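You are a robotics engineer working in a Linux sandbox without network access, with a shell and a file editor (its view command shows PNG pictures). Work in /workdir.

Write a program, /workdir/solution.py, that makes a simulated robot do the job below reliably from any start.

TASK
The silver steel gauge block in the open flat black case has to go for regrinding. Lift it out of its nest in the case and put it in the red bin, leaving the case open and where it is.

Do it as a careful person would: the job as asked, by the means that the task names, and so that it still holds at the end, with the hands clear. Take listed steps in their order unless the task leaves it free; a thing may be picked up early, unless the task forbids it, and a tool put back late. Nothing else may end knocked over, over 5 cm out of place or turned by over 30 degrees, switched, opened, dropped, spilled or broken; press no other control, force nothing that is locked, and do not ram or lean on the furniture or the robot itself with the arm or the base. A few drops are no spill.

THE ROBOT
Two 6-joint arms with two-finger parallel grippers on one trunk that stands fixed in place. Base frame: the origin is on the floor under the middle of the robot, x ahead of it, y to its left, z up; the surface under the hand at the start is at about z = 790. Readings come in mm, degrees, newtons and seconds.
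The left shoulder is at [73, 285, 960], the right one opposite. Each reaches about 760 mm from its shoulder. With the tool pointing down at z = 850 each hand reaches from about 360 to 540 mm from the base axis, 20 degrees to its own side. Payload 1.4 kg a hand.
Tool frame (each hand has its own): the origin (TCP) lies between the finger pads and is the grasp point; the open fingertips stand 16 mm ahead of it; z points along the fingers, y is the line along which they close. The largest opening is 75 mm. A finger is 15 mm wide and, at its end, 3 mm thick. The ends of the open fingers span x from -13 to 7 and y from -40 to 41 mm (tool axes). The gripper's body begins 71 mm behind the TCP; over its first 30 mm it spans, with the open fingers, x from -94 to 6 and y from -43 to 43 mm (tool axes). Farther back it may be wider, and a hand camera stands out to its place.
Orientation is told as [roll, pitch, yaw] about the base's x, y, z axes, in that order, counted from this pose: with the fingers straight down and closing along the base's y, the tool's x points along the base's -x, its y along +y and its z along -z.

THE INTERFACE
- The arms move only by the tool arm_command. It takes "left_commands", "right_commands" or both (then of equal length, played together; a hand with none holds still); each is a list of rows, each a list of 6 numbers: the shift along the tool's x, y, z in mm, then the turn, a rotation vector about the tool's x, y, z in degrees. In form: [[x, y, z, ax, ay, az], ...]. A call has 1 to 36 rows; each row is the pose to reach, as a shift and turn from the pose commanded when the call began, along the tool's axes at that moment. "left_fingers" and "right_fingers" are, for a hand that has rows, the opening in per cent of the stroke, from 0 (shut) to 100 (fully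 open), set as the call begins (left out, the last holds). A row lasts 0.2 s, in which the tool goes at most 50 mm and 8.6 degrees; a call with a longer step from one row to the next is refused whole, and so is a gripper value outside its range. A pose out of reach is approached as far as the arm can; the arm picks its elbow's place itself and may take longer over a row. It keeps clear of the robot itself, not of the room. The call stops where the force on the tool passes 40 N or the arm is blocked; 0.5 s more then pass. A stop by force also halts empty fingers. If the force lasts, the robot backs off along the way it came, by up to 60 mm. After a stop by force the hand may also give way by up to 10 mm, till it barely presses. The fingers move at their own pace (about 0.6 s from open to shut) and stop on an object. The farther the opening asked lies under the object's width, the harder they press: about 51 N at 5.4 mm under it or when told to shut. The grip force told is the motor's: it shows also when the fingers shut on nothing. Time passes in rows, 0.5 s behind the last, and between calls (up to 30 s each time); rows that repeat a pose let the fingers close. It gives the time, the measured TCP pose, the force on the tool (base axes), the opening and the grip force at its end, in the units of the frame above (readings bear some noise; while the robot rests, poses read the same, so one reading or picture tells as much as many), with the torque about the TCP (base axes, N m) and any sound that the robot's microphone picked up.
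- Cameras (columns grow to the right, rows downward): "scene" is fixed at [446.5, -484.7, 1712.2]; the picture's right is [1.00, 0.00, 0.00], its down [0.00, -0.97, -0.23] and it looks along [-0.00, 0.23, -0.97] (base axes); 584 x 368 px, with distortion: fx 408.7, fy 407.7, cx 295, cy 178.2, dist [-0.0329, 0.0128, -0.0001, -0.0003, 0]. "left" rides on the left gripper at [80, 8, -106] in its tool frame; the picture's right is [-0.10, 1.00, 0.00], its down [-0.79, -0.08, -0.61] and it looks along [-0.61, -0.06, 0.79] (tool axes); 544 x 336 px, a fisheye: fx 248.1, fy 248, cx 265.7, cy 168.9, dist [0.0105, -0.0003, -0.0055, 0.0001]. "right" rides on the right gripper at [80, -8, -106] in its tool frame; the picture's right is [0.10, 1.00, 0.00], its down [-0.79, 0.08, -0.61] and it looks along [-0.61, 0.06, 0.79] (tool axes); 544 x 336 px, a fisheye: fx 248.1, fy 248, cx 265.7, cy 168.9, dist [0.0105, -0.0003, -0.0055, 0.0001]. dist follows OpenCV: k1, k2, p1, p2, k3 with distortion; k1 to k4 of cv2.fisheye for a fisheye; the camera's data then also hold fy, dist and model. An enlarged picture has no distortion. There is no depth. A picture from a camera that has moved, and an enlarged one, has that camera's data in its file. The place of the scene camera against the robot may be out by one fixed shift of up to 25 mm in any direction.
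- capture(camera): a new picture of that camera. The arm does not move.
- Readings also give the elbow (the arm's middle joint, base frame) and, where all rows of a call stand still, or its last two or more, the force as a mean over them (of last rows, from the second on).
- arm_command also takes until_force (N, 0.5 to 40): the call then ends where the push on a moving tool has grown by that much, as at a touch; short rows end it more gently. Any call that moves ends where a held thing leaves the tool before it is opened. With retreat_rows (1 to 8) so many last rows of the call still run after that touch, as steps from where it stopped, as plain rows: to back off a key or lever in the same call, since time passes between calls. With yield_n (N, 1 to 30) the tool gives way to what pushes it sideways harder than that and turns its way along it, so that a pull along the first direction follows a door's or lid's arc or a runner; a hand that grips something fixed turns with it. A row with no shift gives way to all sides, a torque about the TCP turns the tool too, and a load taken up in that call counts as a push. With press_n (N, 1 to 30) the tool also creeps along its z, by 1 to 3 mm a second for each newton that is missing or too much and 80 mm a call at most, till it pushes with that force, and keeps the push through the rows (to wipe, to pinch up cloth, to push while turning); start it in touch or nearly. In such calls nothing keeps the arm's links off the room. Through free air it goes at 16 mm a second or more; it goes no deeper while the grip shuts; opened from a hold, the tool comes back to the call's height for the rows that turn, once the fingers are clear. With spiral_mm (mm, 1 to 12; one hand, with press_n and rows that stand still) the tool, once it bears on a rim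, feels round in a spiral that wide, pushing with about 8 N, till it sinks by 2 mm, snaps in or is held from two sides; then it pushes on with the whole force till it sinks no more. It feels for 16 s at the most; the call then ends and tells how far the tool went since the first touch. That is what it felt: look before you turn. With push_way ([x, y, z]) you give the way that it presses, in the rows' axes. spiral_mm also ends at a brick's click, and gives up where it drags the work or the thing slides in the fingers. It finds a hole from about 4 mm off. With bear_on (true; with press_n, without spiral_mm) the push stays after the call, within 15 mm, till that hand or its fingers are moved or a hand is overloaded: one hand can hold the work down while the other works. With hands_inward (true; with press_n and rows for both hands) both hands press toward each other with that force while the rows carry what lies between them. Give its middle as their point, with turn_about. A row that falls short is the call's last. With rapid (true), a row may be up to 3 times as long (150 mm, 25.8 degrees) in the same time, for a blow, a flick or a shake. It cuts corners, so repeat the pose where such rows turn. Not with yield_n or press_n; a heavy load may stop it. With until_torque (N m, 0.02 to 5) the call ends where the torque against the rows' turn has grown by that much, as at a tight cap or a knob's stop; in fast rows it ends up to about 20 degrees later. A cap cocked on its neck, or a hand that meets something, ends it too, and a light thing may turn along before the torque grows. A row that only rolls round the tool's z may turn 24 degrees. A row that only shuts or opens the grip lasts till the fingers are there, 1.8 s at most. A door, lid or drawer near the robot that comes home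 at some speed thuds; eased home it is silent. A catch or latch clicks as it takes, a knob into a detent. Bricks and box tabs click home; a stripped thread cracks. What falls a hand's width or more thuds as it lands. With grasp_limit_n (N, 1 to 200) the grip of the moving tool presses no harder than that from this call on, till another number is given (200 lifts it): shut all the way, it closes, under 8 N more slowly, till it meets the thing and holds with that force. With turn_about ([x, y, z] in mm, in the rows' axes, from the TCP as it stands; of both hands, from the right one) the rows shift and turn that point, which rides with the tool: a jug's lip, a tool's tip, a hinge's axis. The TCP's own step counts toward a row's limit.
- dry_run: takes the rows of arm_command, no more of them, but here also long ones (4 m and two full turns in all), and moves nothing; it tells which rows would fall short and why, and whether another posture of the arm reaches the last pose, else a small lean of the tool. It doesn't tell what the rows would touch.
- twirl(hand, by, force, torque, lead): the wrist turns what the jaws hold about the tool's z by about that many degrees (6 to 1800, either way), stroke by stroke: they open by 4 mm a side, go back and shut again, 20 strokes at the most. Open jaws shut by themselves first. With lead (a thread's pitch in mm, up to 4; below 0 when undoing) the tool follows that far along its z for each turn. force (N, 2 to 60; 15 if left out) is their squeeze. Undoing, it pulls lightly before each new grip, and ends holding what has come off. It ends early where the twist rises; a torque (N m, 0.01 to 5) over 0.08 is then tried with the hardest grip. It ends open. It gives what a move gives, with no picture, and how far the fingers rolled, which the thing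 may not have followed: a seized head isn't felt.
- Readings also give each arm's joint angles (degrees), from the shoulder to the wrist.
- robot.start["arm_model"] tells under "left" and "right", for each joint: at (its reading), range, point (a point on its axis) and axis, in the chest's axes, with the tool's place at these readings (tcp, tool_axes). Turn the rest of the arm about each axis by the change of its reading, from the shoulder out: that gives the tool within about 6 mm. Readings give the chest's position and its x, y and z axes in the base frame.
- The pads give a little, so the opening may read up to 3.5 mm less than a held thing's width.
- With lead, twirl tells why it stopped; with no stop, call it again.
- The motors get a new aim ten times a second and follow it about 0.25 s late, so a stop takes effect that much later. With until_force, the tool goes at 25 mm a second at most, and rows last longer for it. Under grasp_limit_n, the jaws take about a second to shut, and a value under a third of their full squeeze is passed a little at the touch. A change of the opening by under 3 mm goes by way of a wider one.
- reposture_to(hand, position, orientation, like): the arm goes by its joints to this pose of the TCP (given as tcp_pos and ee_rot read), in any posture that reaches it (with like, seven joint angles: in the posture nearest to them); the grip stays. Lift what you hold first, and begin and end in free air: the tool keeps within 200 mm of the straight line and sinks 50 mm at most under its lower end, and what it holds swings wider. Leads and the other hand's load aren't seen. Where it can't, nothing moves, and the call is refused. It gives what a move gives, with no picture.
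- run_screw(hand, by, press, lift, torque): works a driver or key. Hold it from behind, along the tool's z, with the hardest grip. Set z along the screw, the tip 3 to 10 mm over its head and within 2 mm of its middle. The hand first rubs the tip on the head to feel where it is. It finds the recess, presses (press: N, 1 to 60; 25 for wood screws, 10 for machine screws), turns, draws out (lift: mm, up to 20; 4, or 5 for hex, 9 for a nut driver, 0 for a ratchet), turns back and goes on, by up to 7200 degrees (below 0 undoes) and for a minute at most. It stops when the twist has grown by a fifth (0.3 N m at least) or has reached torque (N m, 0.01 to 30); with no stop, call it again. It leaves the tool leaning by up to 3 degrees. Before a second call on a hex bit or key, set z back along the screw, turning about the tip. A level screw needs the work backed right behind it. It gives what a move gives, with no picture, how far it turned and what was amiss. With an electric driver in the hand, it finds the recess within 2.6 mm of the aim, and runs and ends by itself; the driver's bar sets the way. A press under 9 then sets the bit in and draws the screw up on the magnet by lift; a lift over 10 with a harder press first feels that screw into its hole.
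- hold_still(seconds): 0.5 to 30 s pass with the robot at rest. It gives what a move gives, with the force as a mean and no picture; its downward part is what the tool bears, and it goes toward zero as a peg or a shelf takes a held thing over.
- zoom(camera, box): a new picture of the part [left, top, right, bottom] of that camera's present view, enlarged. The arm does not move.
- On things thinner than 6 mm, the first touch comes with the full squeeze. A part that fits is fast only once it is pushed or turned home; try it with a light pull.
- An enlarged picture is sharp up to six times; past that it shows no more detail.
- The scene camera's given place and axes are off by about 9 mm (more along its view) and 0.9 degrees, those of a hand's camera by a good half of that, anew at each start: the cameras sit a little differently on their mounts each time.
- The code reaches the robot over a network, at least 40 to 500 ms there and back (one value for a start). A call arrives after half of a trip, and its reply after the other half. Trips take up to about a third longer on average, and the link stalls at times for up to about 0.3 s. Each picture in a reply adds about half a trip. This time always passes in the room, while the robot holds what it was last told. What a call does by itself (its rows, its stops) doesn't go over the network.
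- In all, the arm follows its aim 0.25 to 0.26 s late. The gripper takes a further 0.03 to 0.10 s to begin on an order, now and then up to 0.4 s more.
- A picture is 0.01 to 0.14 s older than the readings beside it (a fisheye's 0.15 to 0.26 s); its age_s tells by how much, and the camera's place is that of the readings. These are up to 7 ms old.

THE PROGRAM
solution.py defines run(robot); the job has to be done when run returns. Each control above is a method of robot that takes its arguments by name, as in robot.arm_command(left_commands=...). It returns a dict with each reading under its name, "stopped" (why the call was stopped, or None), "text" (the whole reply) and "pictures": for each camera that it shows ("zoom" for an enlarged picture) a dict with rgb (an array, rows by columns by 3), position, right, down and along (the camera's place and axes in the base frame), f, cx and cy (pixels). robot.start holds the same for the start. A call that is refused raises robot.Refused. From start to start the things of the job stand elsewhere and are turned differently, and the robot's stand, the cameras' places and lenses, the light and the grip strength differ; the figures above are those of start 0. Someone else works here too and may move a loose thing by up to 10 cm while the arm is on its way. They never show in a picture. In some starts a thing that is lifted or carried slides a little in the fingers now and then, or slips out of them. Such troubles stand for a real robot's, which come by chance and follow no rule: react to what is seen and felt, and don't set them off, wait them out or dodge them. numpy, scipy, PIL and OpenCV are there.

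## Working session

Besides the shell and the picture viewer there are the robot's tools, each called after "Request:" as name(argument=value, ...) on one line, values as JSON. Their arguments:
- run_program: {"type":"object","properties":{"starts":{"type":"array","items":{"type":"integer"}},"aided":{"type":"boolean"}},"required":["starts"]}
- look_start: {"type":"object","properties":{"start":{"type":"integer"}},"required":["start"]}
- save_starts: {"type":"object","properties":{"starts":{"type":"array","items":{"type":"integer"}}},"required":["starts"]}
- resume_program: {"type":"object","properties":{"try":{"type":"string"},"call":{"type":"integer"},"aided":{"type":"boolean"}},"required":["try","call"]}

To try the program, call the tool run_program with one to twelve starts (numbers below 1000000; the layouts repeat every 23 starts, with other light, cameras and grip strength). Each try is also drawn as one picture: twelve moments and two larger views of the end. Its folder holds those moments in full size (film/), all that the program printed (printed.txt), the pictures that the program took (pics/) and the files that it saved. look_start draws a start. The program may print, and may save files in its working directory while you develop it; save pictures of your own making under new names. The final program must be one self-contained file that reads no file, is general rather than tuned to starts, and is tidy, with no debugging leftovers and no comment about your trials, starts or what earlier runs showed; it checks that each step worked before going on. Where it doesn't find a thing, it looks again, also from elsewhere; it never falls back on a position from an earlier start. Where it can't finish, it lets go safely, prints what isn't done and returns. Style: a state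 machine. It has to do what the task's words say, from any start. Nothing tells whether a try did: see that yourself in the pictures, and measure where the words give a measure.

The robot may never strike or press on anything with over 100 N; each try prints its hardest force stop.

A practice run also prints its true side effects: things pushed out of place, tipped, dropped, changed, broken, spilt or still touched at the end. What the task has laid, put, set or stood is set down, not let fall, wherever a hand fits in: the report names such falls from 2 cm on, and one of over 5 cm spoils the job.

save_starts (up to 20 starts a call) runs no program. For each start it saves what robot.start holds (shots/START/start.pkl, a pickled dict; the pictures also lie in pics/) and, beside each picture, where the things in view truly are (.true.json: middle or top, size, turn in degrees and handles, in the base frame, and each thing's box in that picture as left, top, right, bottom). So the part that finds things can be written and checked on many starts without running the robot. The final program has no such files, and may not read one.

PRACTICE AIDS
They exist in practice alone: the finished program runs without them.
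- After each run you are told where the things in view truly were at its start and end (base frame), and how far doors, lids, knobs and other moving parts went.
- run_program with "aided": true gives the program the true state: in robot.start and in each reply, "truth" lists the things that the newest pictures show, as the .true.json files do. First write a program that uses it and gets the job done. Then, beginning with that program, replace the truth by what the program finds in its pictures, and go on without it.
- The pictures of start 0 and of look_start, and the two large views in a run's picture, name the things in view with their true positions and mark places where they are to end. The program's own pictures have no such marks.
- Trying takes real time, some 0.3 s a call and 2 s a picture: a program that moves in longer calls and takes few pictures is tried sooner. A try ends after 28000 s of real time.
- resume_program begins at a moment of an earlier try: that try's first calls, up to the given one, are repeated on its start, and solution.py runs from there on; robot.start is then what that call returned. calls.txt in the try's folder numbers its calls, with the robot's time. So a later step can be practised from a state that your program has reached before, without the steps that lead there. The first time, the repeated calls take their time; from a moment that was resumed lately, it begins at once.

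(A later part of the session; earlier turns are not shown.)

```bash
cd /workdir; cat dev/p1_geom.py; cat dev/p2_vision.py
```

```text
"""Take the steel gauge block out of its open case and set it down in the red bin.

The scene camera gives rough places. The right hand's camera then fits outline models of the
fingers, the case, the block and the bin, so that every close move is made relative to what
the hand itself sees. Lengths are in mm, angles in degrees.
"""
from collections import Counter, namedtuple
from itertools import product

import cv2
import numpy as np
from scipy.ndimage import gaussian_filter, map_coordinates, maximum_filter
from scipy.spatial.transform import Rotation

TABLE_Z = 790.0
FLOOR = 4.0                                  # floor of the case and of the bin over the table
FLAT, ON_SIDE, ON_END = (30.0, 20.0, 9.0), (30.0, 9.0, 20.0), (20.0, 9.0, 30.0)   # block: long, wide, high
LEANING_HEIGHTS = (3, 16, 29)                # where the top of a block that leans on the tray's wall may be seen
LEANING_TILTS = ((25, 0, 0), (37, 0, 0), (49, 0, 0), (0, 18, 0), (0, 30, 0))
TRAY = np.array([44.5, 70.0, 12.6])          # half depth, half length, height; hinge at +x
TRAY_WALL = 4.0
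LID_PIVOT = np.array([45.0, 0.0, 14.3])
LID_LENGTH, LID_SLOPE = 90.5, 70.0
BIN_FOOT = np.array([71.0, 114.0])           # half sizes; the low front is at -y
BIN_RIM = np.array([74.5, 116.5])
BIN_INSIDE = np.array([68.0, 110.0])
BIN_HEIGHT, BIN_FRONT, BIN_POST, BIN_LEDGE = 125.0, 70.0, 11.0, 6.0
WORK_AREA = np.array([[330.0, -680.0], [860.0, 130.0]])
PIVOT = 200.0                                # the arm's errors turn a seen thing about a point this far over it
CLEAR = BIN_HEIGHT + 50                      # TCP height over the table that clears everything on it


# ---------------------------------------------------------------- geometry

def unit(vectors):
    return vectors / np.linalg.norm(vectors, axis=-1, keepdims=True)


def rotation(vector):
    return Rotation.from_rotvec(vector, degrees=True).as_matrix()


def rotation_vector(matrix):
    return Rotation.from_matrix(matrix).as_rotvec(degrees=True)


class Pose:
    """A rigid frame. Calling it maps points from that frame into its parent."""

    def __init__(self, p=(0, 0, 0), R=None):
        self.p = np.array(p, float)
        self.R = np.eye(3) if R is None else np.array(R, float)

    def __call__(self, points):
        return np.asarray(points, float) @ self.R.T + self.p

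    def __matmul__(self, other):
        return Pose(self(other.p), self.R @ other.R)

    def local(self, points):
        return (np.asarray(points, float) - self.p) @ self.R

    def inverse(self):
        return Pose(-self.R.T @ self.p, self.R.T)

    def nudged(self, step):
        """Shifted by step[:3] and turned about its own origin by step[3:], in parent axes."""
        return Pose(self.p + step[:3], rotation(step[3:]) @ self.R)

    def step_to(self, other):
        return np.r_[other.p - self.p, rotation_vector(other.R @ self.R.T)]

    def slid(self, x, y, yaw=0.0, z=0.0):
        """Shifted along its own axes and turned about its own z."""
        return self @ Pose([x, y, z], rotation([0, 0, yaw]))

    def under(self, point):
        """Slid along its own xy plane to under a point."""
        return self.slid(*self.local(point)[:2])

    def footprint(self, other):
        """Another frame, dropped level onto this one's xy plane."""
        seen = self.inverse() @ other
        return self.slid(*seen.p[:2], np.degrees(np.arctan2(seen.R[1, 0], seen.R[0, 0])))

    def differs(self, other, mm, degrees):
        step = self.step_to(other)
        return np.linalg.norm(step[:3]) > mm or np.linalg.norm(step[3:]) > degrees


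class Block(namedtuple("Block", "pose size")):
    """The gauge block: the frame of its upper face, and its size along that frame's axes."""

    @property
    def corners(self):
        return self.pose(box(self.size[0] / 2, self.size[1] / 2, -self.size[2], 0))

    def seen_from(self, frame):
        return Block(frame.inverse() @ self.pose, self.size)

    def carried_by(self, frame):
        return Block(frame @ self.pose, self.size)


WORK_MIDDLE = Pose([*WORK_AREA.mean(0), TABLE_Z])


def levelled(pose):
    """A frame seen on the table, rid of the arm's error as far as its tilt tells of it."""
    return WORK_MIDDLE.footprint(pose.slid(0, 0, z=PIVOT))


def seen_beside(pose, other):
    """Where a frame on the table would have been seen in the same picture as another."""
    return other @ levelled(other).inverse() @ levelled(pose)


def in_work_area(points):
    xy = np.asarray(points)[..., :2]
    return ((xy > WORK_AREA[0]) & (xy < WORK_AREA[1])).all(-1)


def in_tray(case, point):
    return bool((abs(case.local(point)[:2]) < TRAY[:2] - TRAY_WALL).all())


def in_bin(bin_pose, point):
    return bool((abs(bin_pose.local(point)[:2]) < BIN_INSIDE).all())


def rectangle(x, y, z):
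    return np.array([[-x, -y, z], [x, -y, z], [x, y, z], [-x, y, z]], float)


def box(x, y, bottom, top):
    return np.vstack([rectangle(x, y, bottom), rectangle(x, y, top)])


def prism(a, b):
    """The faces of the solid between two matching polygons."""
    return [a, b] + [np.array([a[i - 1], a[i], b[i], b[i - 1]]) for i in range(len(a))]


def sample(image, uv):
    return map_coordinates(image, [uv[..., 1], uv[..., 0]], order=1, mode="nearest")


class Shape:
    """An outline model: flat faces, with sample points along their edges."""

    def __init__(self, faces, spacing):
        loops, edges = [], {}
        for face in faces:
            sides = list(zip(face, np.roll(face, -1, 0)))
            loops.append(np.vstack([np.linspace(a, b, 2 + int(np.linalg.norm(b - a) / 25), endpoint=False)
                                    for a, b in sides]))
            edges.update({frozenset((tuple(a), tuple(b))): (a, b) for a, b in sides})
        points, directions = [], []
        for a, b in edges.values():
            length = np.linalg.norm(b - a)
            shares = np.linspace(0.1, 0.9, max(2, int(length / spacing)))
            points.append(a + np.outer(shares, b - a))
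            directions.append(np.tile((b - a) / length, (len(shares), 1)))
        self.points, self.directions = np.vstack(points), np.vstack(directions)
        self.corners = np.unique(np.vstack(faces), axis=0)
        self.loops, self.cuts = np.vstack(loops), np.cumsum([len(loop) for loop in loops])[:-1]

    def in_view(self, view, pose):
        """The sample points on the outline as seen: their indices, their pixels and their outward normals."""
        uv = view.project(pose(self.points))
        tangent = view.project(pose(self.points + 0.5 * self.directions)) - uv
        normal = tangent[:, ::-1] * [1, -1] / np.maximum(np.linalg.norm(tangent, axis=1, keepdims=True), 1e-9)
        outward = self.outward(view, pose, uv, normal)
        use = np.flatnonzero(outward * view.shows(uv))
        return use, uv[use], normal[use] * outward[use, None]

    def mask(self, view, pose, shrink=1):
        """The silhouette in a view, optionally in a picture shrunk by a whole factor."""
        mask = np.zeros((view.height // shrink, view.width // shrink), np.uint8)
        uv = np.clip((view.project(pose(self.loops)) + 0.5) / shrink - 0.5, -2e4, 2e4)
        for loop in np.split(np.round(uv * 8).astype(np.int32), self.cuts):
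            cv2.fillPoly(mask, [loop], 1, shift=3)
        return mask

    def outward(self, view, pose, uv, normal):
        """For each sample point: 1 or -1 if its normal leaves or enters the silhouette, 0 if it is not on it."""
        mask = self.mask(view, pose).astype(np.float32)
        side = sample(mask, uv - 1.8 * normal) - sample(mask, uv + 1.8 * normal)
        return np.sign(side) * (abs(side) > 0.7)


class WireBlock(Shape):
    """The whole block under the frame of its broad face, with all the edges that are in sight."""

    def __init__(self):
        half = np.divide(FLAT, 2)
        super().__init__(prism(rectangle(*half[:2], 0), rectangle(*half[:2], -FLAT[2])), 1.5)
        middle = self.points + [0, 0, half[2]]
        self.faces = np.sign(middle) * np.isclose(abs(middle), half)   # the two faces that meet at each point

    def outward(self, view, pose, *_):
        return (self.faces * unit(pose.local(view.pose.p) - self.points) > 0.08).any(1).astype(float)


def bin_faces():
    foot, rim = rectangle(*BIN_FOOT, 0), rectangle(*BIN_RIM, BIN_HEIGHT)
    lip = foot[:2] + (rim[:2] - foot[:2]) * BIN_FRONT / BIN_HEIGHT
    faces = [foot, np.vstack([foot[:2], lip[::-1]]), np.vstack([foot[2:], rim[:1:-1]])]
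    for i, j, inward in ((0, 3, BIN_POST), (1, 2, -BIN_POST)):
        wall = np.array([foot[i], foot[j], rim[j], rim[i]])
        faces += prism(wall, wall + [inward, 0, 0])
    return faces


LID = Pose(LID_PIVOT, rotation([0, -LID_SLOPE, 0])).slid(LID_LENGTH / 2, 0)   # z faces the tray
CASE_SHAPE = Shape(prism(rectangle(*TRAY[:2], 0), rectangle(*TRAY))
                   + [LID(rectangle(LID_LENGTH / 2, TRAY[1] + 0.6, 0))], 5)
BIN_SHAPE = Shape(bin_faces(), 6)
WIRE_BLOCK = WireBlock()
TOP_SHAPES = {size: Shape([rectangle(size[0] / 2, size[1] / 2, 0)], 1.2) for size in (FLAT, ON_SIDE, ON_END)}

# A finger from tip to root: z, the x of its straight and of its slanted edge, its thickness.
FINGER = np.array([[16, 7, -3.5, 2.6], [-15, 7.5, -30, 9], [-36, 8, -62, 22], [-43, 8, -94, 28],
                   [-53, 8, -94, 28]], float)
BODY = np.array([rectangle(51, 43, z) + [-43, 0, 0] for z in (-50, -78)])


def finger_sections(gap, side):
    """The cross sections of one finger in tool axes, from tip to root."""
    inner = side * gap / 2
    return np.array([[[near, inner, z], [far, inner, z], [far, inner + side * thick, z],
                      [near, inner + side * thick, z]] for z, near, far, thick in FINGER])


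# ---------------------------------------------------------------- vision

Fit = namedtuple("Fit", "pose share count")   # share and count of outline points that lie on edges
CLEARLY, STILL_THERE = 0.9, 0.6               # the share that tells a block when first seen, and when followed
LEANING_CLEARLY = 92                          # the count that tells a leaning block


def grow(mask, pixels):
    return cv2.dilate(mask, cv2.getStructuringElement(cv2.MORPH_ELLIPSE, (2 * pixels + 1,) * 2))


class View:
    """A picture with its camera model and a mask of the pixels that show nothing of the room."""

    def __init__(self, picture):
        rgb = cv2.GaussianBlur(np.asarray(picture["rgb"], np.float32), (0, 0), 0.8)
        self.red, self.green, self.blue = cv2.split(rgb)
        self.height, self.width = self.red.shape
        u, _, v = np.linalg.svd(np.column_stack([picture["right"], picture["down"], picture["along"]]))
        self.pose = Pose(picture["position"], u @ v)
        self.focal = np.array([picture["f"], picture.get("fy", picture["f"])])
        self.centre = np.array([picture["cx"], picture["cy"]])
        self.fisheye = picture.get("model") == "fisheye"
        self.dist = picture.get("dist", np.zeros(4))
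        self.hidden = np.zeros(self.red.shape, np.float32)
        if self.fisheye:
            rows, columns = np.indices(self.red.shape)
            self.hidden[np.hypot(columns - self.centre[0], rows - self.centre[1]) > 1.05 * self.focal[0]] = 1

    def project(self, points):
        q = self.pose.local(points)
        xy, z, k = q[..., :2], q[..., 2:], self.dist
        r = np.maximum(np.linalg.norm(xy, axis=-1, keepdims=True), 1e-9)
        if self.fisheye:
            angle = np.arctan2(r, z)
            s = np.minimum(angle, 1.4) ** 2
            scale = angle / r * (1 + s * (k[0] + s * (k[1] + s * (k[2] + s * k[3]))))
        else:
            z = np.maximum(z, 1.0)
            s = np.minimum((r / z) ** 2, 1.5)
            scale = (1 + s * (k[0] + s * k[1])) / z
        return self.centre + self.focal * xy * scale

    def pixels_per_mm(self, point):
        return self.focal[0] / np.linalg.norm(point - self.pose.p)

    def shows(self, uv, margin=3):
        inside = ((uv > margin) & (uv < np.array([self.width, self.height]) - 1 - margin)).all(-1)
        return inside & (sample(self.hidden, uv) < 0.5)

    def part_round(self, point, radius):
        """The part of the picture round a point, as left, top, right, bottom; None if it is out of sight."""
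        middle = self.project(point)
        half = max(40.0, radius * self.pixels_per_mm(point))
        part = np.clip(np.r_[middle - half, middle + half], 0, [self.width, self.height] * 2)
        return [int(edge) for edge in part] if self.shows(middle[None], 0)[0] else None

    def hide(self, solids, margin):
        """Blank out convex solids, each given by its corners."""
        mask = np.zeros(self.red.shape, np.uint8)
        for corners in solids:
            uv = np.clip(self.project(corners), -2e4, 2e4)
            cv2.fillConvexPoly(mask, cv2.convexHull(np.round(uv).astype(np.int32)), 1)
        self.hidden = np.maximum(self.hidden, grow(mask, margin))

    def from_above(self, image, plane, half, step):
        """The image laid onto a plane, a square round its origin: values, validity, local x and y."""
        x, y = np.meshgrid(*[np.arange(-half, half + step / 2, step)] * 2)
        uv = self.project(plane(np.dstack([x, y, 0 * x])))
        return sample(image, uv), self.shows(uv, 1), x, y

    def warmth(self):
        """Red minus blue, scaled so that the wooden table reads 1 and anything grey near 0."""
        warm = self.red - self.blue
        wood = (warm > 0.35 * self.red) & (self.green - self.blue > 0.45 * warm) & (self.red > 70)
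        return warm / (np.median(warm[wood]) if wood.sum() > 100 else 100.0)

    def redness(self):
        return (self.red - 2 * self.green + self.blue) / (self.red + 10)


def fit_outline(view, shape, pose, image, reaches, spread, contrast, prior=None, pivot=0.0):
    """Move a shape till its outline lies where the image falls towards the outside, or a colour image changes.

    reaches: the search width in pixels of each round; contrast: the least slope that counts as an edge;
    spread: how far the pose may plausibly be shifted from the prior, and turned about a point pivot mm over it.
    """
    prior = prior or pose
    at_pivot = np.eye(6)
    at_pivot[:3, 3:] = np.radians(np.cross(np.eye(3), pivot * prior.R[:, 2])).T
    firmness = at_pivot.T @ np.diag(np.asarray(spread, float) ** -2) @ at_pivot
    inliers = np.zeros(1, bool)
    for reach in reaches:
        use, uv, normal = shape.in_view(view, pose)
        if len(use) < 8:
            return Fit(pose, 0.0, 0)
        points, offsets = shape.points[use], np.arange(-reach - 1, reach + 1.1, 0.5)
        probes = uv[:, None] + offsets[:, None] * normal[:, None]
        profiles = np.array([sample(channel, probes) for channel in image.reshape(-1, view.height, view.width)])
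        falls, offsets = (profiles[..., :-4] - profiles[..., 4:]) / 2, offsets[2:-2]
        slope = (falls[0] if image.ndim == 2 else np.linalg.norm(falls, axis=0)) * view.shows(probes[:, 2:-2], 1)
        peak = np.clip(np.argmax(slope * np.exp(-0.5 * (offsets / reach) ** 2), 1), 1, len(offsets) - 2)
        before, best, after = (slope[np.arange(len(peak)), peak + i] for i in (-1, 0, 1))
        between = 0.5 * (before - after) / np.minimum(before - 2 * best + after, -1e-9)
        miss, found = offsets[peak] + 0.5 * np.clip(between, -1, 1), best > contrast

        jacobian = np.column_stack([((view.project(pose.nudged(0.1 * e)(points)) - uv) * normal).sum(1) / 0.1
                                    for e in np.eye(6)])
        pull, step = pose.step_to(prior), np.zeros(6)
        for scale in np.geomspace(reach, max(0.7, reach / 5), 6):
            weight = 0.3 * found / (scale * (1 + ((miss - jacobian @ step) / scale) ** 2)) ** 2
            step = np.linalg.solve(jacobian.T @ (jacobian * weight[:, None]) + firmness,
                                   jacobian.T @ (weight * miss) + firmness @ pull)
        pose, inliers = pose.nudged(step), found & (abs(miss - jacobian @ step) < 0.6 * reach)
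    return Fit(pose, inliers.mean(), int(inliers.sum()))


def slide_over(view, shape, votes, starts):
    """From each start, slide a shape over the table till it covers the most votes; best first."""
    shrink = 3 if view.fisheye else 2
    small = cv2.resize(votes[:view.height // shrink * shrink, :view.width // shrink * shrink], None,
                       fx=1 / shrink, fy=1 / shrink, interpolation=cv2.INTER_AREA)
    flat, free = np.diag([1, 1, 0, 0, 0, 0.6])[[0, 1, 5]], np.diag([1, 1, 1, 0.3, 0.3, 0.6])

    def covered(pose):
        return float((small * shape.mask(view, pose, shrink)).sum())

    results = []
    for pose in starts:
        best = covered(pose)
        for moves in (24 * flat, 10 * free, 4 * free) if view.fisheye else (24 * flat, 10 * flat, 4 * flat):
            for _ in range(14):
                score, trial = max(((covered(p), p) for p in map(pose.nudged, np.vstack([moves, -moves]))),
                                   key=lambda item: item[0])
                if score <= best:
                    break
                best, pose = score, trial
        results.append((best, pose))
    return [pose for _, pose in sorted(results, key=lambda item: -item[0])]


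def best_outline(view, shape, poses, image, votes):
    """Refine rough poses on the edges and return the fit that covers the most votes, if it is sound."""
    reaches = (16, 12, 8, 6, 4, 3, 3) if view.fisheye else (5, 3, 3)
    spread = (25, 25, 20, 6, 6, 15) if view.fisheye else (25, 25, 15, 0.7, 0.7, 15)
    fits = [fit_outline(view, shape, pose, image, reaches, spread, 0.04) for pose in poses]
    covered = [votes[shape.mask(view, fit.pose) > 0] for fit in fits]
    fit, inside = max(zip(fits, covered), key=lambda item: item[1].sum())
    seen = fit.count >= 30 and fit.share > (0.72 if view.fisheye else 0.3)
    on_table = in_work_area(fit.pose.p) and not fit.pose.differs(levelled(fit.pose), 90, 17)
    return fit.pose if seen and on_table and (inside > 0.5).sum() > 6 * (inside < -0.5).sum() else None


def bin_images(view):
    """An image that is high on the bin, label included, and each pixel's vote for being bin."""
    redness = view.redness()
    outlines, _ = cv2.findContours((redness > 0.25).astype(np.uint8), cv2.RETR_EXTERNAL, cv2.CHAIN_APPROX_SIMPLE)
    filled = cv2.drawContours(np.zeros(redness.shape, np.uint8), outlines, -1, 1, -1)
    image = np.clip(2.5 * redness, -0.3, 1)
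    image[cv2.erode(filled, np.ones((5, 5), np.uint8)) > 0] = 1
    against = np.where((view.fisheye | (view.warmth() > 0.5)) & (redness < 0.12), -1.0, -0.1)
    return image, (np.where(filled > 0, 1.0, against) * (1 - view.hidden)).astype(np.float32)


def covers_red(view, bin_pose, votes):
    """Whether the bin's silhouette and the red in the view are the same."""
    mask = BIN_SHAPE.mask(view, bin_pose)
    wrong = (votes[mask > 0] < -0.5).sum() + (votes[grow(mask, 30) > mask] > 0.5).sum()
    return wrong < 0.08 * (votes[mask > 0] > 0.5).sum()


def find_bin(view, guess=None):
    """Search the whole view for the red bin."""
    image, votes = bin_images(view)
    red, valid, x, y = view.from_above(view.redness(), WORK_MIDDLE.slid(0, 0, z=BIN_HEIGHT / 2), 480, 6)
    blob = (red > 0.4) & valid & in_work_area(WORK_MIDDLE(np.dstack([x, y, 0 * x])))
    if blob.sum() < 60:
        return None
    best = np.argmax(cv2.GaussianBlur(blob.astype(np.float32), (0, 0), 10))
    starts = [WORK_MIDDLE.slid(x.flat[best], y.flat[best], yaw) for yaw in range(0, 360, 45)]
    poses = slide_over(view, BIN_SHAPE, votes, starts + ([guess] if guess else []))[:2]
    pose = best_outline(view, BIN_SHAPE, poses + [poses[0].slid(0, 0, 180)], image, votes)
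    return pose if pose and (not view.fisheye or covers_red(view, pose, votes)) else None


def shows_front(view, bin_pose):
    """Whether the view tells the bin's low front from its back."""
    votes = bin_images(view)[1]
    as_fitted, reversed_ = (votes[BIN_SHAPE.mask(view, bin_pose.slid(0, 0, yaw)) > 0].sum() for yaw in (0, 180))
    return as_fitted > 1.025 * reversed_


def follow_bin(view, bin_pose, front_known):
    """Refit the bin, of which only a part need show, close to where it was last seen; None if it is not there."""
    image, votes = bin_images(view)
    fits, spread = [], (7, 7, 7, 2.5, 2.5, 2)
    for yaw in (0,) if front_known else (0, 180):
        prior = bin_pose.slid(0, 0, yaw)
        for start, wide in ((prior, (24, 16)), (slide_over(view, BIN_SHAPE, votes, [prior])[0], ())):
            fit = fit_outline(view, BIN_SHAPE, start, image, wide + (12, 8, 6, 4), spread, 0.04, prior, PIVOT)
            fit = fit_outline(view, BIN_SHAPE, fit.pose, image, (8, 6, 4, 3, 3), spread, 0.04, None, PIVOT)
            if (fit.share > 0.75 and fit.count >= 30 and not fit.pose.differs(prior, 60, 12)
                    and covers_red(view, fit.pose, votes)):
                fits.append(fit._replace(pose=fit.pose.slid(0, 0, -yaw)))
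    return max(fits, key=lambda fit: fit.share).pose if fits else None


def black_patches(view):
    """Frames on the table at black patches of the case's size, the clearest first."""
    warmth, valid, x, y = view.from_above(view.warmth(), WORK_MIDDLE, 480, 5)
    red = view.from_above(view.red, WORK_MIDDLE, 480, 5)[0]
    wood = valid & (warmth > 0.6)
    if not wood.any():
        return []
    black = (valid & (warmth < 0.5) & (red < 0.7 * np.median(red[wood]))).astype(np.float32)
    ring = cv2.circle(np.zeros((61, 61), np.float32), (30, 30), 27, 1, 6)
    score = cv2.GaussianBlur(black, (0, 0), 7) - 2 * cv2.filter2D(black, -1, ring / ring.sum())
    score *= in_work_area(WORK_MIDDLE(np.dstack([x, y, 0 * x])))
    peaks = np.flatnonzero((score > 0.3) & (score == maximum_filter(score, 40)))
    return [WORK_MIDDLE.slid(x.flat[i], y.flat[i]) for i in sorted(peaks, key=lambda i: -score.flat[i])]


def fit_case(view, starts):
    """The open case, from the most promising of some rough poses."""
    votes = (np.clip(5 * (0.45 - view.warmth()), -1, 1) * (1 - view.hidden)).astype(np.float32)
    return best_outline(view, CASE_SHAPE, slide_over(view, CASE_SHAPE, votes, starts)[:4], -view.red / 128, votes)


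def find_case(view, around):
    """Search for the open case round a frame on the table."""
    return fit_case(view, [around.slid(0, 0, yaw).slid(x, 0) for yaw in range(0, 360, 45) for x in (-70, -10)])


def follow_case(view, case):
    """Refit the case close to where it was last seen; None if it is not there."""
    pose = fit_case(view, [case])
    return pose if pose and not pose.differs(case, 25, 8) else None


def steel_image(view):
    """The steel's top outshines black plastic, wood and red plastic alike in the blue channel."""
    return np.log(view.blue + 15)


def on_decoy(view, point, case, bin_pose):
    """Whether the line of sight to a point meets the bin's white label or the lid with its bright hinge."""
    label = Pose([0, -BIN_FOOT[1], BIN_FRONT / 2 + 6], rotation([90, 0, 0]))
    decoys = [(bin_pose.slid(0, 0, yaw) @ label, (BIN_FOOT[0], BIN_FRONT / 2 - 6)) for yaw in (0, 180)]
    for frame, half in decoys + ([(case @ LID, (LID_LENGTH / 2 + 6, TRAY[1]))] if case else []):
        eye, target = frame.local([view.pose.p, point])
        if eye[2] > max(target[2], 0) and (abs(eye + (target - eye) * eye[2] / (eye[2] - target[2]))[:2] < half).all():
            return True
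    return False


def spot_blocks(view, floor, half, sizes, case, bin_pose):
    """Rough blocks at bright rectangles on a floor, round its origin, the clearest first."""
    step = 1.0 if half < 150 else 2.0
    u, v = np.meshgrid(*[np.arange(-26, 26.1, step)] * 2)
    yaws, spots = np.arange(0, 180, 12), []
    for size in sizes:
        plane, long, wide = floor.slid(0, 0, z=size[2]), size[0] / 2, size[1] / 2
        image, valid, x, y = view.from_above(steel_image(view), plane, half, step)
        scores = []
        for yaw in np.radians(yaws):
            a, b = u * np.cos(yaw) + v * np.sin(yaw), v * np.cos(yaw) - u * np.sin(yaw)
            core = (abs(a) < long - 1.5) & (abs(b) < wide - 1.5)
            quarters = [core & (i * a >= 0) & (j * b >= 0) for i in (-1, 1) for j in (-1, 1)]
            borders = [(abs(i * p - edge - 4.5) < 2.6) & (abs(q) < span)
                       for i in (-1, 1) for p, edge, q, span in ((a, long, b, wide), (b, wide, a, long))]
            inner, outer = (np.array([cv2.filter2D(image, -1, part.astype(np.float32) / part.sum()) for part in parts])
                            for parts in (quarters, borders))
            margin = inner.min(0) - outer.max(0)
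            scores.append((margin + inner.mean(0) - outer.mean(0)) / 2 * (margin > 0))
        score = np.max(scores, 0) * cv2.erode(valid.astype(np.uint8), np.ones((int(24 / step),) * 2, np.uint8))
        peaks = np.flatnonzero((score > 0.12) & (score == maximum_filter(score, int(30 / step))))
        turn = yaws[np.argmax(scores, 0)]
        spots += [(score.flat[i], Block(plane.slid(x.flat[i], y.flat[i], turn.flat[i]), size)) for i in peaks]
    return [block for _, block in sorted(spots, key=lambda spot: -spot[0])
            if in_work_area(block.pose.p) and not on_decoy(view, block.pose.p, case, bin_pose)]


def colours(view):
    return np.log(np.array([view.red, view.green, view.blue]) + 40)


def fit_leaning(view, rough):
    """Fit all the edges of a leaning block, whose faces may mirror anything."""
    reaches = np.maximum(np.array([2, 1.5, 1, 0.8, 0.8]) * view.pixels_per_mm(rough.pose.p), 3).round()
    return fit_outline(view, WIRE_BLOCK, rough.pose, colours(view), reaches, (10, 10, 5, 8, 8, 10), 0.03)


def spot_leaning(view, spot):
    """Rough blocks that lean on a wall at a spot: turned and shifted every way, the best matches to the edges."""
    scale, angles = view.pixels_per_mm(spot.pose.p), np.radians(np.arange(0, 180, 15))
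    down, right = np.gradient(gaussian_filter(colours(view), (0, scale / 5, scale / 5)), axis=(1, 2))
    across = np.array([np.linalg.norm(right * np.cos(angle) + down * np.sin(angle), axis=0) for angle in angles])
    edges = np.clip((across - np.roll(across, len(angles) // 2, 0)) * 4 * scale, 0, 1)
    edges = maximum_filter(edges, (1, int(1.5 * scale), int(1.5 * scale)))
    sight, shifts, matches = spot.pose.p - view.pose.p, np.mgrid[-21:22:1.25, -21:22:1.25].reshape(2, -1).T, []
    for height, yaw, tilt in product(LEANING_HEIGHTS, range(0, 360, 10), LEANING_TILTS):
        middle = spot.pose.p + sight * (height - FLOOR - spot.size[2]) / (sight @ spot.pose.R[:, 2])
        pose = Pose(middle, spot.pose.slid(0, 0, yaw).R @ rotation(tilt))
        _, uv, normal = WIRE_BLOCK.in_view(view, pose)
        u, v = np.clip(uv + scale * shifts[:, None], 0, [view.width - 1, view.height - 1]).round().astype(int).T
        slant = np.round(np.arctan2(normal[:, 1], normal[:, 0]) / angles[1]).astype(int) % len(angles)
        scores = (edges[slant[:, None], v, u] - 0.4).sum(0)
        matches.append((scores.max(), Pose(middle + view.pose.R[:, :2] @ shifts[np.argmax(scores)], pose.R)))
    return [Block(pose, FLAT) for _, pose in sorted(matches, key=lambda match: -match[0])[:6]]


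def fit_block(view, rough, nested):
    """Fit the block's upper face; nested says that its height and tilt are known from the case."""
    pixels_per_mm = view.pixels_per_mm(rough.pose.p)
    spread = (10, 10, 0.7, 0.3, 0.3, 15) if nested else (10, 10, 5, 6, 6, 15)
    fits = [fit_outline(view, TOP_SHAPES[rough.size], rough.pose, steel_image(view),
                        np.maximum(np.array(wide + (2, 1.2, 0.8, 0.8)) * pixels_per_mm, 3).round(), spread, 0.02)
            for wide in ((2,), (4, 3), (7, 5, 3))]
    return max(fits, key=lambda fit: fit.share)


def is_block(fit, least):
    return fit.share >= least and fit.count >= 25


def fit_fingers(view, tool, gap):
    """Fit the fingertips' outline against the table or the bin; None if it is not clear."""
    fingers = [finger_sections(gap, side) for side in (-1, 1)]
    shape = Shape([face for sections in fingers for face in prism(*sections[:2])], 1.5)
    ends = shape.points[:, 2] > FINGER[1, 0] + 1
    shape.points, shape.directions = shape.points[ends], shape.directions[ends]
    image, spread = -view.warmth() - view.red / 256, (5, 5, 5, 0.5, 0.5, 0.5)
    starts = [tool.slid(x, y) for x in (-7, 0, 7) for y in (-6, 0, 6)]
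    fit = max((fit_outline(view, shape, start, image, (10, 8, 6, 4, 3, 3), spread, 0.08, tool) for start in starts),
              key=lambda fit: fit.count)
    return fit if fit.share > 0.8 and fit.count >= 30 else None


def hand_solids(gap, holding):
    """Convex pieces, in tool axes, that cover what the hand camera sees of the hand."""
    solids = [BODY.reshape(-1, 3)]
    for side in (-1, 1):
        sections = finger_sections(gap, side)
        solids += [np.vstack(pair) for pair in zip(sections, sections[1:])]
    if holding:
        solids.append(box(20, gap / 2, -4, 30) + [2, 0, 0])
    return solids
```

```bash
cd /workdir; cat dev/p3_plan.py; cat dev/inject.py; cat dev/lib.py dev/pics.py dev/showlog.py dev/build.sh dev/wrap.py
```

```text
# ---------------------------------------------------------------- reach and planning

ARM_BASE = np.array([60.0, -300.0, 960.0])   # on the right arm's first axis, at shoulder height
SHOULDER_OUT, UPPER_ARM, FOREARM, FOREARM_BEND, WRIST_LINK = 20.0, 264.0, 252.2, 13.8, 74.0
WRIST = np.array([-44.0, 0.0, -166.3])       # where the last two axes meet, in tool axes
WRIST_MOTOR_OUT, WRIST_MOTOR_RADIUS = 70.0, 36.0
DOWN = np.diag([-1.0, 1.0, -1.0])            # the tool pointing down, closing along y
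PAD = np.array([2.0, 0.0, 11.0])             # the middle of the pads' hold on a low thing
NEAR = 24.0                                  # height of the last look over the grasp
RELEASE_OPENING = 11.0
DRAG = 26.0                                  # how far a block is drawn away from a wall at a time
SPARE_REACH = 20.0                           # a thing may turn out this much farther off than first seen
STAGES = 8

Plan = namedtuple("Plan", "poses width gap cost clearance")   # poses: goal to entry, in the thing's frame


def short(value, wanted):
    return np.maximum(wanted - value, 0)


def bearing(points):
    return np.degrees(np.arctan2(points[..., 1] - ARM_BASE[1], points[..., 0] - ARM_BASE[0]))


def attitude(heading, tilt, lean, roll):
    """Tool axes for fingers tilted along a heading, leant across it and rolled about themselves."""
    heading, tilt, lean, roll = np.broadcast_arrays(heading, tilt, lean, roll)
    aim = Rotation.from_euler("ZYX", np.stack([heading, -tilt, lean], -1).reshape(-1, 3), degrees=True)
    spin = Rotation.from_euler("z", -roll.reshape(-1, 1), degrees=True)
    return (aim * spin).as_matrix().reshape(tilt.shape + (3, 3)) @ DOWN


def pose_at(stance):
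    """The pose for a stance: x, y, z, then tilt, lean and roll as seen from the arm's base."""
    stance = np.asarray(stance, float)
    return Pose(stance[:3], attitude(bearing(stance), *stance[3:]))


def stance_of(pose):
    turn = Rotation.from_matrix(rotation([0, 0, -bearing(pose.p)]) @ pose.R @ DOWN)
    return np.r_[pose.p, turn.as_euler("YXZ", degrees=True) * [-1, 1, -1]]


def wrist_of(p, R):
    """The wrist's place, the normal of the arm's plane, and the way the wrist's motor stands out."""
    wrist = p + R @ WRIST
    across = unit(np.cross([0, 0, 1], wrist - ARM_BASE))
    return wrist, across, unit(np.cross(R[..., 2], across))


def strain(p, R):
    """How far poses lie beyond the right arm's easy reach, roughly in mm; 0 within it."""
    wrist, across, ahead = wrist_of(p, R)
    pitch = np.arctan2(ahead[..., 2], np.cross(ahead, across)[..., 2])
    lean = np.degrees(np.arcsin(np.clip((R[..., 2] * across).sum(-1), -1, 1)))
    roll = np.degrees(np.arccos(np.clip(-(R[..., 0] * ahead).sum(-1), -1, 1)))
    out = np.linalg.norm((wrist - ARM_BASE)[..., :2], axis=-1) - WRIST_LINK * np.sin(pitch) - SHOULDER_OUT
    up = wrist[..., 2] - ARM_BASE[2] + WRIST_LINK * np.cos(pitch)
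    span = np.hypot(out, up)
    forearm = np.arctan2(out, up) + np.arccos(np.clip((FOREARM ** 2 + span ** 2 - UPPER_ARM ** 2)
                                                      / (2 * FOREARM * span), -1, 1))
    bend = 180 - np.degrees(pitch + forearm) - FOREARM_BEND
    return (short(502, span) + short(span, 250)
            + 3 * (short(82, abs(bend)) + short(108, roll) + short(65, abs(lean))))


def hand_spheres():
    """The shut hand as spheres in tool axes: centres, radii, and how each shifts per mm of opening."""
    def chain(corners, radius, side, spacing):
        points = np.vstack([np.linspace(a, b, 1 + int(np.linalg.norm(np.subtract(b, a)) / spacing), endpoint=False)
                            for a, b in zip(corners, corners[1:])])
        return np.column_stack([points, np.full(len(points), radius), np.full(len(points), side)])

    parts = [chain(np.vstack([plate, plate[0]]), 0, 0, 17) for plate in BODY]
    for side in (-1, 1):
        sections = finger_sections(0, side)
        parts.append(chain(np.vstack([sections[::-1, 3], sections[:, 2], sections[-1, 3]]), 0, side, 11))
    parts.append(chain([(-44, 0, -85), (-44, 0, -150)], 30, 0, 18))                    # motor
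    parts.append(chain([(-10, -3, -117), (80, -8, -115)], 6, 0, 13))                   # camera rod
    parts.append([(86, -8, -114, 16, 0), (-80, 0, -92, 17, 0), (*WRIST, 38, 0), (-44, 0, -200, 40, 0)])
    spheres = np.vstack(parts).astype(np.float32)
    return spheres[:, :3], spheres[:, 3], spheres[:, 4:] * np.float32([0, 0.5, 0])


HAND, HAND_RADII, HAND_PER_GAP = hand_spheres()
FINGERTIPS = HAND[:, 2] > 15


def room(distance, frame, p, R, points, radii):
    """The clearance at each pose between a solid, given in a frame, and spheres on the tool or its wrist."""
    turn = np.swapaxes(frame.R.T @ R, -1, -2).astype(np.float32)
    centres = points.astype(np.float32) @ turn + frame.local(p)[..., None, :].astype(np.float32)
    wrist, _, ahead = wrist_of(p, R)
    motor = distance(frame.local(wrist + WRIST_MOTOR_OUT * ahead)) - WRIST_MOTOR_RADIUS
    return np.minimum((distance(centres) - radii).min(-1), motor)


def corner_distance(*beyond):
    """Signed distance to the solid in which all the given coordinates are negative."""
    outside = np.sqrt(sum(np.maximum(b, 0) ** 2 for b in beyond))
    return outside + np.minimum(np.maximum.reduce(beyond), 0)


def above_floor(points):
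    return points[..., 2]


def outside_bin(points):
    x, y, z = np.moveaxis(points, -1, 0)
    return corner_distance(abs(x) - BIN_RIM[0], abs(y) - BIN_RIM[1], z - BIN_HEIGHT)


def inside_bin(points):
    x, y, z = np.moveaxis(points, -1, 0)
    top, side, front = z - BIN_HEIGHT, BIN_INSIDE[0] - abs(x), BIN_INSIDE[1] + y
    return np.minimum.reduce([corner_distance(np.minimum(side, BIN_INSIDE[1] - BIN_LEDGE - y), top),
                              corner_distance(front, z - BIN_FRONT),
                              corner_distance(front - BIN_LEDGE, side - BIN_LEDGE, top)])


def inside_bin_either_way(points):
    return np.minimum(inside_bin(points), inside_bin(points * np.float32([-1, -1, 1])))


def outside_lid(points):
    x, y, z = np.moveaxis(points, -1, 0)
    return corner_distance(abs(x) - LID_LENGTH / 2 - 3, abs(y) - TRAY[1], abs(z + 5) - 6)


def inside_tray(points):
    x, y, z = np.moveaxis(points, -1, 0)
    return corner_distance(np.minimum(TRAY[0] - abs(x), TRAY[1] - abs(y)) - TRAY_WALL, z - TRAY[2])


def outside_tray(points):
    x, y, z = np.moveaxis(points, -1, 0)
    return corner_distance(abs(x) - TRAY[0], abs(y) - TRAY[1], z - TRAY[2])


def minimise(cost, seeds, spread, rounds=22):
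    """Cross-entropy search from each seed; cost takes one parameter set a row."""
    rng, results = np.random.default_rng(0), []
    for mean in np.array(seeds, float):
        covariance = np.diag(np.square(spread, dtype=float))
        for _ in range(rounds):
            trials = rng.multivariate_normal(mean, covariance, 160)
            elite = trials[np.argsort(cost(trials))[:24]]
            covariance = 0.6 * covariance + 0.4 * (elite - mean).T @ (elite - mean) / len(elite)
            mean = elite.mean(0)
        results.append(mean)
    results = np.array(results)
    return results[np.argmin(cost(results))]


def plan_vantage(lens, points, nearest, bin_pose=None):
    """A pose in free air from which the hand camera has the points in clear view, from above.

    lens is a hand view set in tool axes; nearest is the distance wanted from the points;
    bin_pose is given for points on the bin's floor, which must be seen over its rim.
    """
    free = np.pad(grow(lens.hidden, 10)[35:-35, 35:-35] < 0.5, 35)
    depth = cv2.distanceTransform((~free).astype(np.uint8), cv2.DIST_L2, 3)
    middle = points.mean(0)

    def cost(X):
        p, R = X[:, :3], attitude(bearing(X), *X[:, 3:].T)
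        uv = lens.project((points - p[:, None]) @ R)
        unseen = sample(depth, uv) + np.linalg.norm(uv - np.clip(uv, 0, [lens.width, lens.height]), axis=-1)
        camera = p + R @ lens.pose.p
        distance = np.linalg.norm(camera - middle, axis=1)
        if bin_pose:
            eye, targets = bin_pose.local(camera)[:, None], bin_pose.local(points)
            at_rim = targets + (eye - targets) * BIN_HEIGHT / np.maximum(eye[..., 2:], BIN_HEIGHT)
            unseen += short(BIN_INSIDE - 12, abs(at_rim[..., :2])).sum(-1)
        return (5 * strain(p, R) + 5 * short(p[:, 2], TABLE_Z + CLEAR + 10) + 2 * unseen.mean(1)
                + 0.1 * abs(distance - nearest) + 0.3 * np.degrees(np.arccos((camera - middle)[:, 2] / distance))
                + 0.15 * abs(X[:, 4:]).sum(1) + short(40, abs(X[:, 3])))

    seeds = [[middle[0] - 90, middle[1], TABLE_Z + CLEAR + 25, 15, 0, roll] for roll in ((-70, 0, 70) if bin_pose else (0,))]
    return pose_at(minimise(cost, seeds, [50, 40, 25, 10, 8, 15], 30))


class Site:
    """The block among the things that a hand coming down to it has to avoid."""

    SHARES = np.r_[0, np.linspace(0, 1, STAGES - 1)]
    RISE = np.r_[0, np.linspace(NEAR, CLEAR - 20, STAGES - 1)]

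    def __init__(self, block, table, case, bin_pose):
        self.block, self.case, self.bin = block, case, bin_pose
        self.floor = table.slid(0, 0, z=table.local(block.corners)[:, 2].min())
        self.outward = unit((block.pose.p - ARM_BASE) * [1, 1, 0])
        self.tray = inside_tray if in_tray(case, block.pose.p) else outside_tray

    def way_down(self, frame, R, goal, back, aside):
        """TCP places and axes from a goal in a frame on the block upward, drifting back and aside."""
        p = goal + np.stack([back, aside, 0 * back], -1) * self.SHARES[:, None]
        return frame(p) + np.outer(self.RISE, self.floor.R[:, 2]), frame.R @ R

    def rate(self, p, R, points, slack):
        """Cost and clearance of ways down, for a hand of these points that has this slack round the block."""
        body = HAND[:, 2] < -20
        tall = np.minimum.reduce([room(outside_bin, self.bin, p, R, points, HAND_RADII),
                                  room(outside_lid, self.case @ LID, p, R, points, HAND_RADII),
                                  room(above_floor, self.floor, p, R, points[..., body, :], HAND_RADII[body])]).min(1)
        low = np.minimum(slack, room(self.tray, self.case, p, R, points, HAND_RADII).min(1))
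        sunk = -room(above_floor, self.floor, p[:, :1], R[:, :1], points, HAND_RADII)[:, 0]
        reach, spare = (strain(p + more * self.outward, R).max(1) for more in (0, SPARE_REACH))
        cost = (5 * reach + 0.5 * spare + short(tall, 22) + 6 * short(tall, 8) + 2 * short(low, 9) + 6 * short(low, 2)
                + 8 * short(1, sunk))
        return cost, np.minimum(tall, low) - reach / 4

    def poses(self, p, R):
        return [self.block.pose.inverse() @ Pose(*pose) for pose in zip(p[0], R[0])]

    def plan_pinch(self, frame, width):
        """The best way to pinch the block deep across a frame's y, the hand tilted clear of lid and bin."""
        deepest = min(self.block.size[2], 18)

        def path(X):
            tilt, lean, along, slack, shallower, back, aside, more_tilt = X.T[..., None]
            R = attitude(0, tilt + self.SHARES * more_tilt, lean, 0)
            points = HAND + HAND_PER_GAP * (width + 2 * slack[..., None])
            tips = (points[:, FINGERTIPS] * R[:, :1, 2]).sum(-1).min(1, keepdims=True)
            goal = np.stack([along - R[:, :1, 0] @ PAD, -R[:, :1, 1] @ PAD, np.maximum(shallower, 0) - deepest - tips], -1)
            return *self.way_down(frame, R, goal, back, aside), points[:, None]

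        def rate(X):
            cost, clearance = self.rate(*path(X), X[:, 3])
            hold = deepest - np.maximum(X[:, 4], 0) - width * np.radians(abs(X[:, 1]))
            cost += 20 * short(hold, 6) + 4 * short(hold, 9) + short(9, X[:, 3]) + 0.3 * abs(width - FLAT[1])
            return cost + abs(X) @ [0.2, 0.6, 0.8, 0, 0.5, 0.02, 0.02, 0.1], np.minimum(clearance, 3 * (hold - 4))

        best = minimise(lambda X: rate(X)[0], [[25, 0, 0, 6, 0, -40, 0, 0]], [14, 3, 3, 2, 2, 35, 35, 6], 26)[None]
        return Plan(self.poses(*path(best)[:2]), width, width + 2 * best[0, 3], *np.ravel(rate(best)))

    def plan_grasp(self):
        """The best pinch from any side of the block that faces the arm."""
        pose, size = self.block
        sides = [(pose.slid(0, 0, yaw), size[0 if yaw % 180 else 1]) for yaw in (0, 90, 180, 270)]
        return min((self.plan_pinch(frame, width) for frame, width in sides if frame.R[:, 0] @ self.outward > -0.4),
                   key=lambda plan: plan.cost)

    def plan_press(self):
        """The best way to set the shut fingertips on the middle of the block's top."""
        frame = Pose(self.block.pose.p, self.floor.R)
        outward = frame.R.T @ self.outward

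        def path(X):
            tilt, lean, roll, back, aside, more_tilt = X.T[..., None]
            R = attitude(np.degrees(np.arctan2(outward[1], outward[0])), tilt + self.SHARES * more_tilt, lean, roll)
            tips = HAND[FINGERTIPS] @ np.swapaxes(R[:, 0], -1, -2)
            return self.way_down(frame, R, -tips[np.arange(len(X)), tips[..., 2].argmin(1), None], back, aside)

        def rate(X):
            cost, clearance = self.rate(*path(X), HAND[None, None], 9)
            return cost + abs(X) @ [0.3, 0.3, 0.05, 0.02, 0.02, 0.1], clearance

        seeds = [[20, 0, roll, -40, 0, 0] for roll in (-50, 0, 50)]
        best = minimise(lambda X: rate(X)[0], seeds, [14, 12, 20, 35, 35, 6])[None]
        return Plan(self.poses(*path(best)), 0.0, 0.0, *np.ravel(rate(best)))

    def way_into_the_open(self):
        """The shift along the floor that takes the block farthest from the tray's wall and the bin."""
        foot = self.floor.footprint(self.block.pose)(rectangle(*np.divide(self.block.size[:2], 2), 0))
        shifts = np.array([self.floor.slid(0, 0, yaw).R[:, 0] * DRAG for yaw in range(0, 360, 15)])
        corners = foot + shifts[:, None]
        free = np.minimum(self.tray(self.case.local(corners)), outside_bin(self.bin.local(corners)) - 40)
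        return shifts[np.argmax(free.min(1) + 0.2 * free.mean(1))]


def plan_release(bin_pose, front_known, held, width):
    """The best way into the bin, down to where the held block (in tool axes) meets the floor, as flat as may be."""
    points = np.vstack([HAND + HAND_PER_GAP * (width + RELEASE_OPENING), held.corners])
    radii = np.r_[HAND_RADII, np.zeros(8)].astype(np.float32)
    lowest = np.vstack([(HAND + HAND_PER_GAP * width)[FINGERTIPS], held.corners])
    outward = bin_pose.R.T @ (bin_pose.p - ARM_BASE)
    heading, shares = np.degrees(np.arctan2(outward[1], outward[0])), np.linspace(0, 1, STAGES)

    def path(X):
        x, y, above, tilt, lean, roll, dx, dy, more_tilt, more_lean = X.T[..., None]
        R = attitude(heading, tilt + shares * more_tilt, lean + shares * more_lean, roll)
        z = FLOOR + np.maximum(above, 0) - (R[:, 0, 2] @ lowest.T).min(1, keepdims=True)
        return np.stack([x + shares * dx, y + shares * dy, z + shares * (CLEAR - z)], -1), R

    def rate(X):
        p, R = path(X)
        drop = p[:, 0, 2] + R[:, 0, 2] @ held.corners.mean(0) - FLOOR - FLAT[2] / 2
        p, R = bin_pose(p), bin_pose.R @ R
        free = room(inside_bin if front_known else inside_bin_either_way, bin_pose, p, R, points, radii)
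        cost = (5 * strain(p, R).max(1) + 6 * short(free.min(1), 8) + 1.5 * short(free.min(1), 16)
                + 0.4 * short(free.min(1), 22) + 0.3 * short(free, 25).mean(1) + 0.7 * drop + 2 * short(13, drop)
                + abs(X) @ [0, 0.01, 0.6, 0, 0.08, 0.02, 0.02, 0.02, 0.05, 0.05])
        return cost, free.min(1) - strain(p, R).max(1) / 4

    seeds = [[0, 0, 0, 20, 0, roll, 0, 0, 5, 0] for roll in (-90, -45, 0, 45, 90)]
    best = minimise(lambda X: rate(X)[0], seeds, [25, 40, 6, 12, 10, 20, 25, 25, 8, 6], 26)[None]
    (p,), (R,) = path(best)
    return Plan([Pose(*pose) for pose in zip(p, R)], width, width + RELEASE_OPENING, *np.ravel(rate(best)))


# dev only: let the block go at some place to practise the recovery
_lift=Job.lift
def _inj(self):
    if self.visits['lift']>DROPS: return _lift(self)
    rng=np.random.default_rng(int(abs(sum(self.robot.start['right_tcp_pos']))*10)+SALT+self.visits['lift']); a=self.arm
    kind=KINDS[rng.integers(len(KINDS))]
    a.rise(self.block.pose@self.grasp.poses[1],pace=0.5)
    if kind=='lift':
        k=rng.integers(5,8); a.rise(*[self.block.pose@p for p in self.grasp.poses[2:k+1]]); note=k
    elif kind=='carry':
        self.back_out(self.block.pose,self.grasp,1); f=rng.uniform(0.05,0.4); note=round(f,2)
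        a.move(pose_at((1-f)*stance_of(a.commanded)+f*stance_of(ahead_of_lag(self.bin@self.release.poses[-1]))))
    else:
        P={'wall':[(0,-52),(-20,-52),(15,-52),(0,-58),(-28,-30),(0,-66),(-20,50)],'lean':[(-30,-20),(-36,10),(-50,0),(0,-61),(-10,62),(0,-74),(28,0),(-32,-58),(-33,30)]}[kind]; x,y=P[rng.integers(len(P))]; note=(x,y)
        d=self.case.R@(np.r_[x,y,0]-self.case.local(self.block.pose.p)*[1,1,0])
        a.move(a.commanded.nudged(np.r_[d,0,0,0])); a.line_up((self.block.pose@self.grasp.poses[1]).nudged(np.r_[d,0,0,0]))
        a.lower((self.block.pose@self.grasp.poses[0]).nudged(np.r_[d+[0,0,12],0,0,0]))
    print('inject',kind,note)
    a.play([a.commanded]*4,right_fingers=100*(self.grasp.width+2)/75); a.holding=False
    return self.slipped()
Job.lift=_inj
SALT=2; DROPS=3; KINDS=['lift','lift','carry','lean']
import sys,pickle,glob,time,json; sys.path.insert(0,'dev')
from core import *
import core
np.set_printoptions(suppress=True,precision=1,linewidth=220,legacy='1.25')
class Rb:
    def capture(s,camera): return s.rep
def replay(run):
    """yield (index, kind, args, reply, arm) with arm state (reading, calibrated mount, holding) as in the run"""
    L=pickle.load(open(f'runs/{run}/log.pkl','rb')); r=Rb(); r.start=L[0][2]; a=Arm(r)
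    for i,(n,k,rep) in enumerate(L):
        if n=='arm_command':
            a.reading=rep; a.holding=5<a.gap<35 and rep['right_gripper_force']>20
        if n=='capture' and k['camera']=='right' and a.mount.share<0.95 and a.gap>70:
            r.rep=rep; a.calibrate()
        yield i,n,k,rep,a
def draw(view,pic,items):
    im=np.array(pic['rgb']).copy()
    for shape,pose,col in items:
        if pose is None: continue
        cs,_=cv2.findContours(shape.mask(view,pose),cv2.RETR_LIST,cv2.CHAIN_APPROX_NONE); cv2.drawContours(im,cs,-1,col,1)
    return im
def sheet(tiles,cols,w=544,h=336):
    tiles=[cv2.resize(t,(w,h),interpolation=cv2.INTER_AREA) for t in tiles]; tiles+=[0*tiles[0]]*(-len(tiles)%cols)
    cv2.imwrite('/tmp/a.png',np.vstack([np.hstack(tiles[k:k+cols]) for k in range(0,len(tiles),cols)])[...,::-1])
import sys; sys.path.insert(0,'dev')
from lib import *
L=pickle.load(open(f'runs/{sys.argv[1]}/log.pkl','rb'))
tiles=[]
for i in map(int,sys.argv[3:]):
    for c,p in L[i][2]['pictures'].items():
        im=np.array(p['rgb']).copy(); h,w=im.shape[:2]
        s=min(544/w,420/h); im=cv2.resize(im,None,fx=s,fy=s,interpolation=cv2.INTER_AREA)
        t=np.zeros((420,544,3),np.uint8); t[:im.shape[0],:im.shape[1]]=im
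        cv2.putText(t,str(i),(5,20),0,0.7,(0,255,0),2); tiles.append(t)
sheet(tiles,int(sys.argv[2]),544,420)
import pickle,sys,numpy as np
np.set_printoptions(suppress=True,legacy='1.25')
L=pickle.load(open(sys.argv[1]+'/log.pkl','rb'))
a,b=int(sys.argv[2]),int(sys.argv[3])
for i,(n,k,r) in enumerate(L):
    if a<=i<=b:
        kk={x:(len(v) if 'commands' in x else v) for x,v in k.items()}
        blk=[(t.get('centre'),t.get('yaw'),t.get('tilt')) for t in r.get('truth') or [] if t['name']=='gauge block']
        print(i,n,kk,r.get('time'),r.get('right_tcp_pos'),r.get('right_ee_rot'),'F',r.get('right_force'),'gap',r.get('right_finger_gap'),r.get('right_gripper_force'),blk,r.get('stopped') or '')
        if len(sys.argv)>4: print(r['text'])
#!/bin/bash
# build.sh log -> dev build with prints and logging; build.sh -> final build (lines marked DEV removed)
cd /workdir; cat dev/p1_geom.py dev/p2_vision.py dev/p3_plan.py dev/p4_job.py > dev/core.py
if [ "$1" = log ]; then cat dev/core.py dev/wrap.py $2 > solution.py; else grep -v '# DEV$' dev/core.py > solution.py; fi
python3 -c "import ast;ast.parse(open('solution.py').read())" && wc -l solution.py


import pickle as _pk
class _Log:
    def __init__(s,r): s.r=r; s.start=r.start; s.Refused=r.Refused; s.log=[('start',{},r.start)]; s.T={}; s.see(r.start)
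    def see(s,rep):
        for t in rep.get('truth') or []:
            if 'centre' in t and t['name'] in('gauge block','rework bin','gauge case'):
                k=(t['centre'],t.get('yaw'),t.get('tilt'))
                if s.T.get(t['name'])!=k and (t['name'] in s.T) and (t['name']!='gauge block' or k[0][2]<830): print('      TRUTH',t['name'],k)
                s.T[t['name']]=k
    def __getattr__(s,n):
        def f(**k):
            rep=getattr(s.r,n)(**k); s.log.append((n,k,rep)); s.see(rep)
            if rep.get('stopped') or 'out of reach' in rep['text'] or 'sound' in rep['text']: print('      CALL',len(s.log)-1,rep.get('stopped'),[l for l in rep['text'].split('\n') if 'reach' in l or 'sound' in l],rep.get('right_tcp_pos'),rep.get('right_finger_gap'))
            return rep
        return f
_run=run
def run(robot):
    np.set_printoptions(suppress=True,legacy='1.25')
    L=_Log(robot)
    import io,contextlib
    out=io.StringIO()
    try:
        with contextlib.redirect_stdout(out): _run(L)
    finally:
        _pk.dump(L.log,open('log.pkl','wb')); open('log.txt','w').write(out.getvalue())
        lines=out.getvalue().splitlines()
        print(' '.join(l.split()[-1] for l in lines if l[6:10]==' s  ')[:700])
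        print('\n'.join(l for l in lines if l[:1].isalpha())[:500])
```

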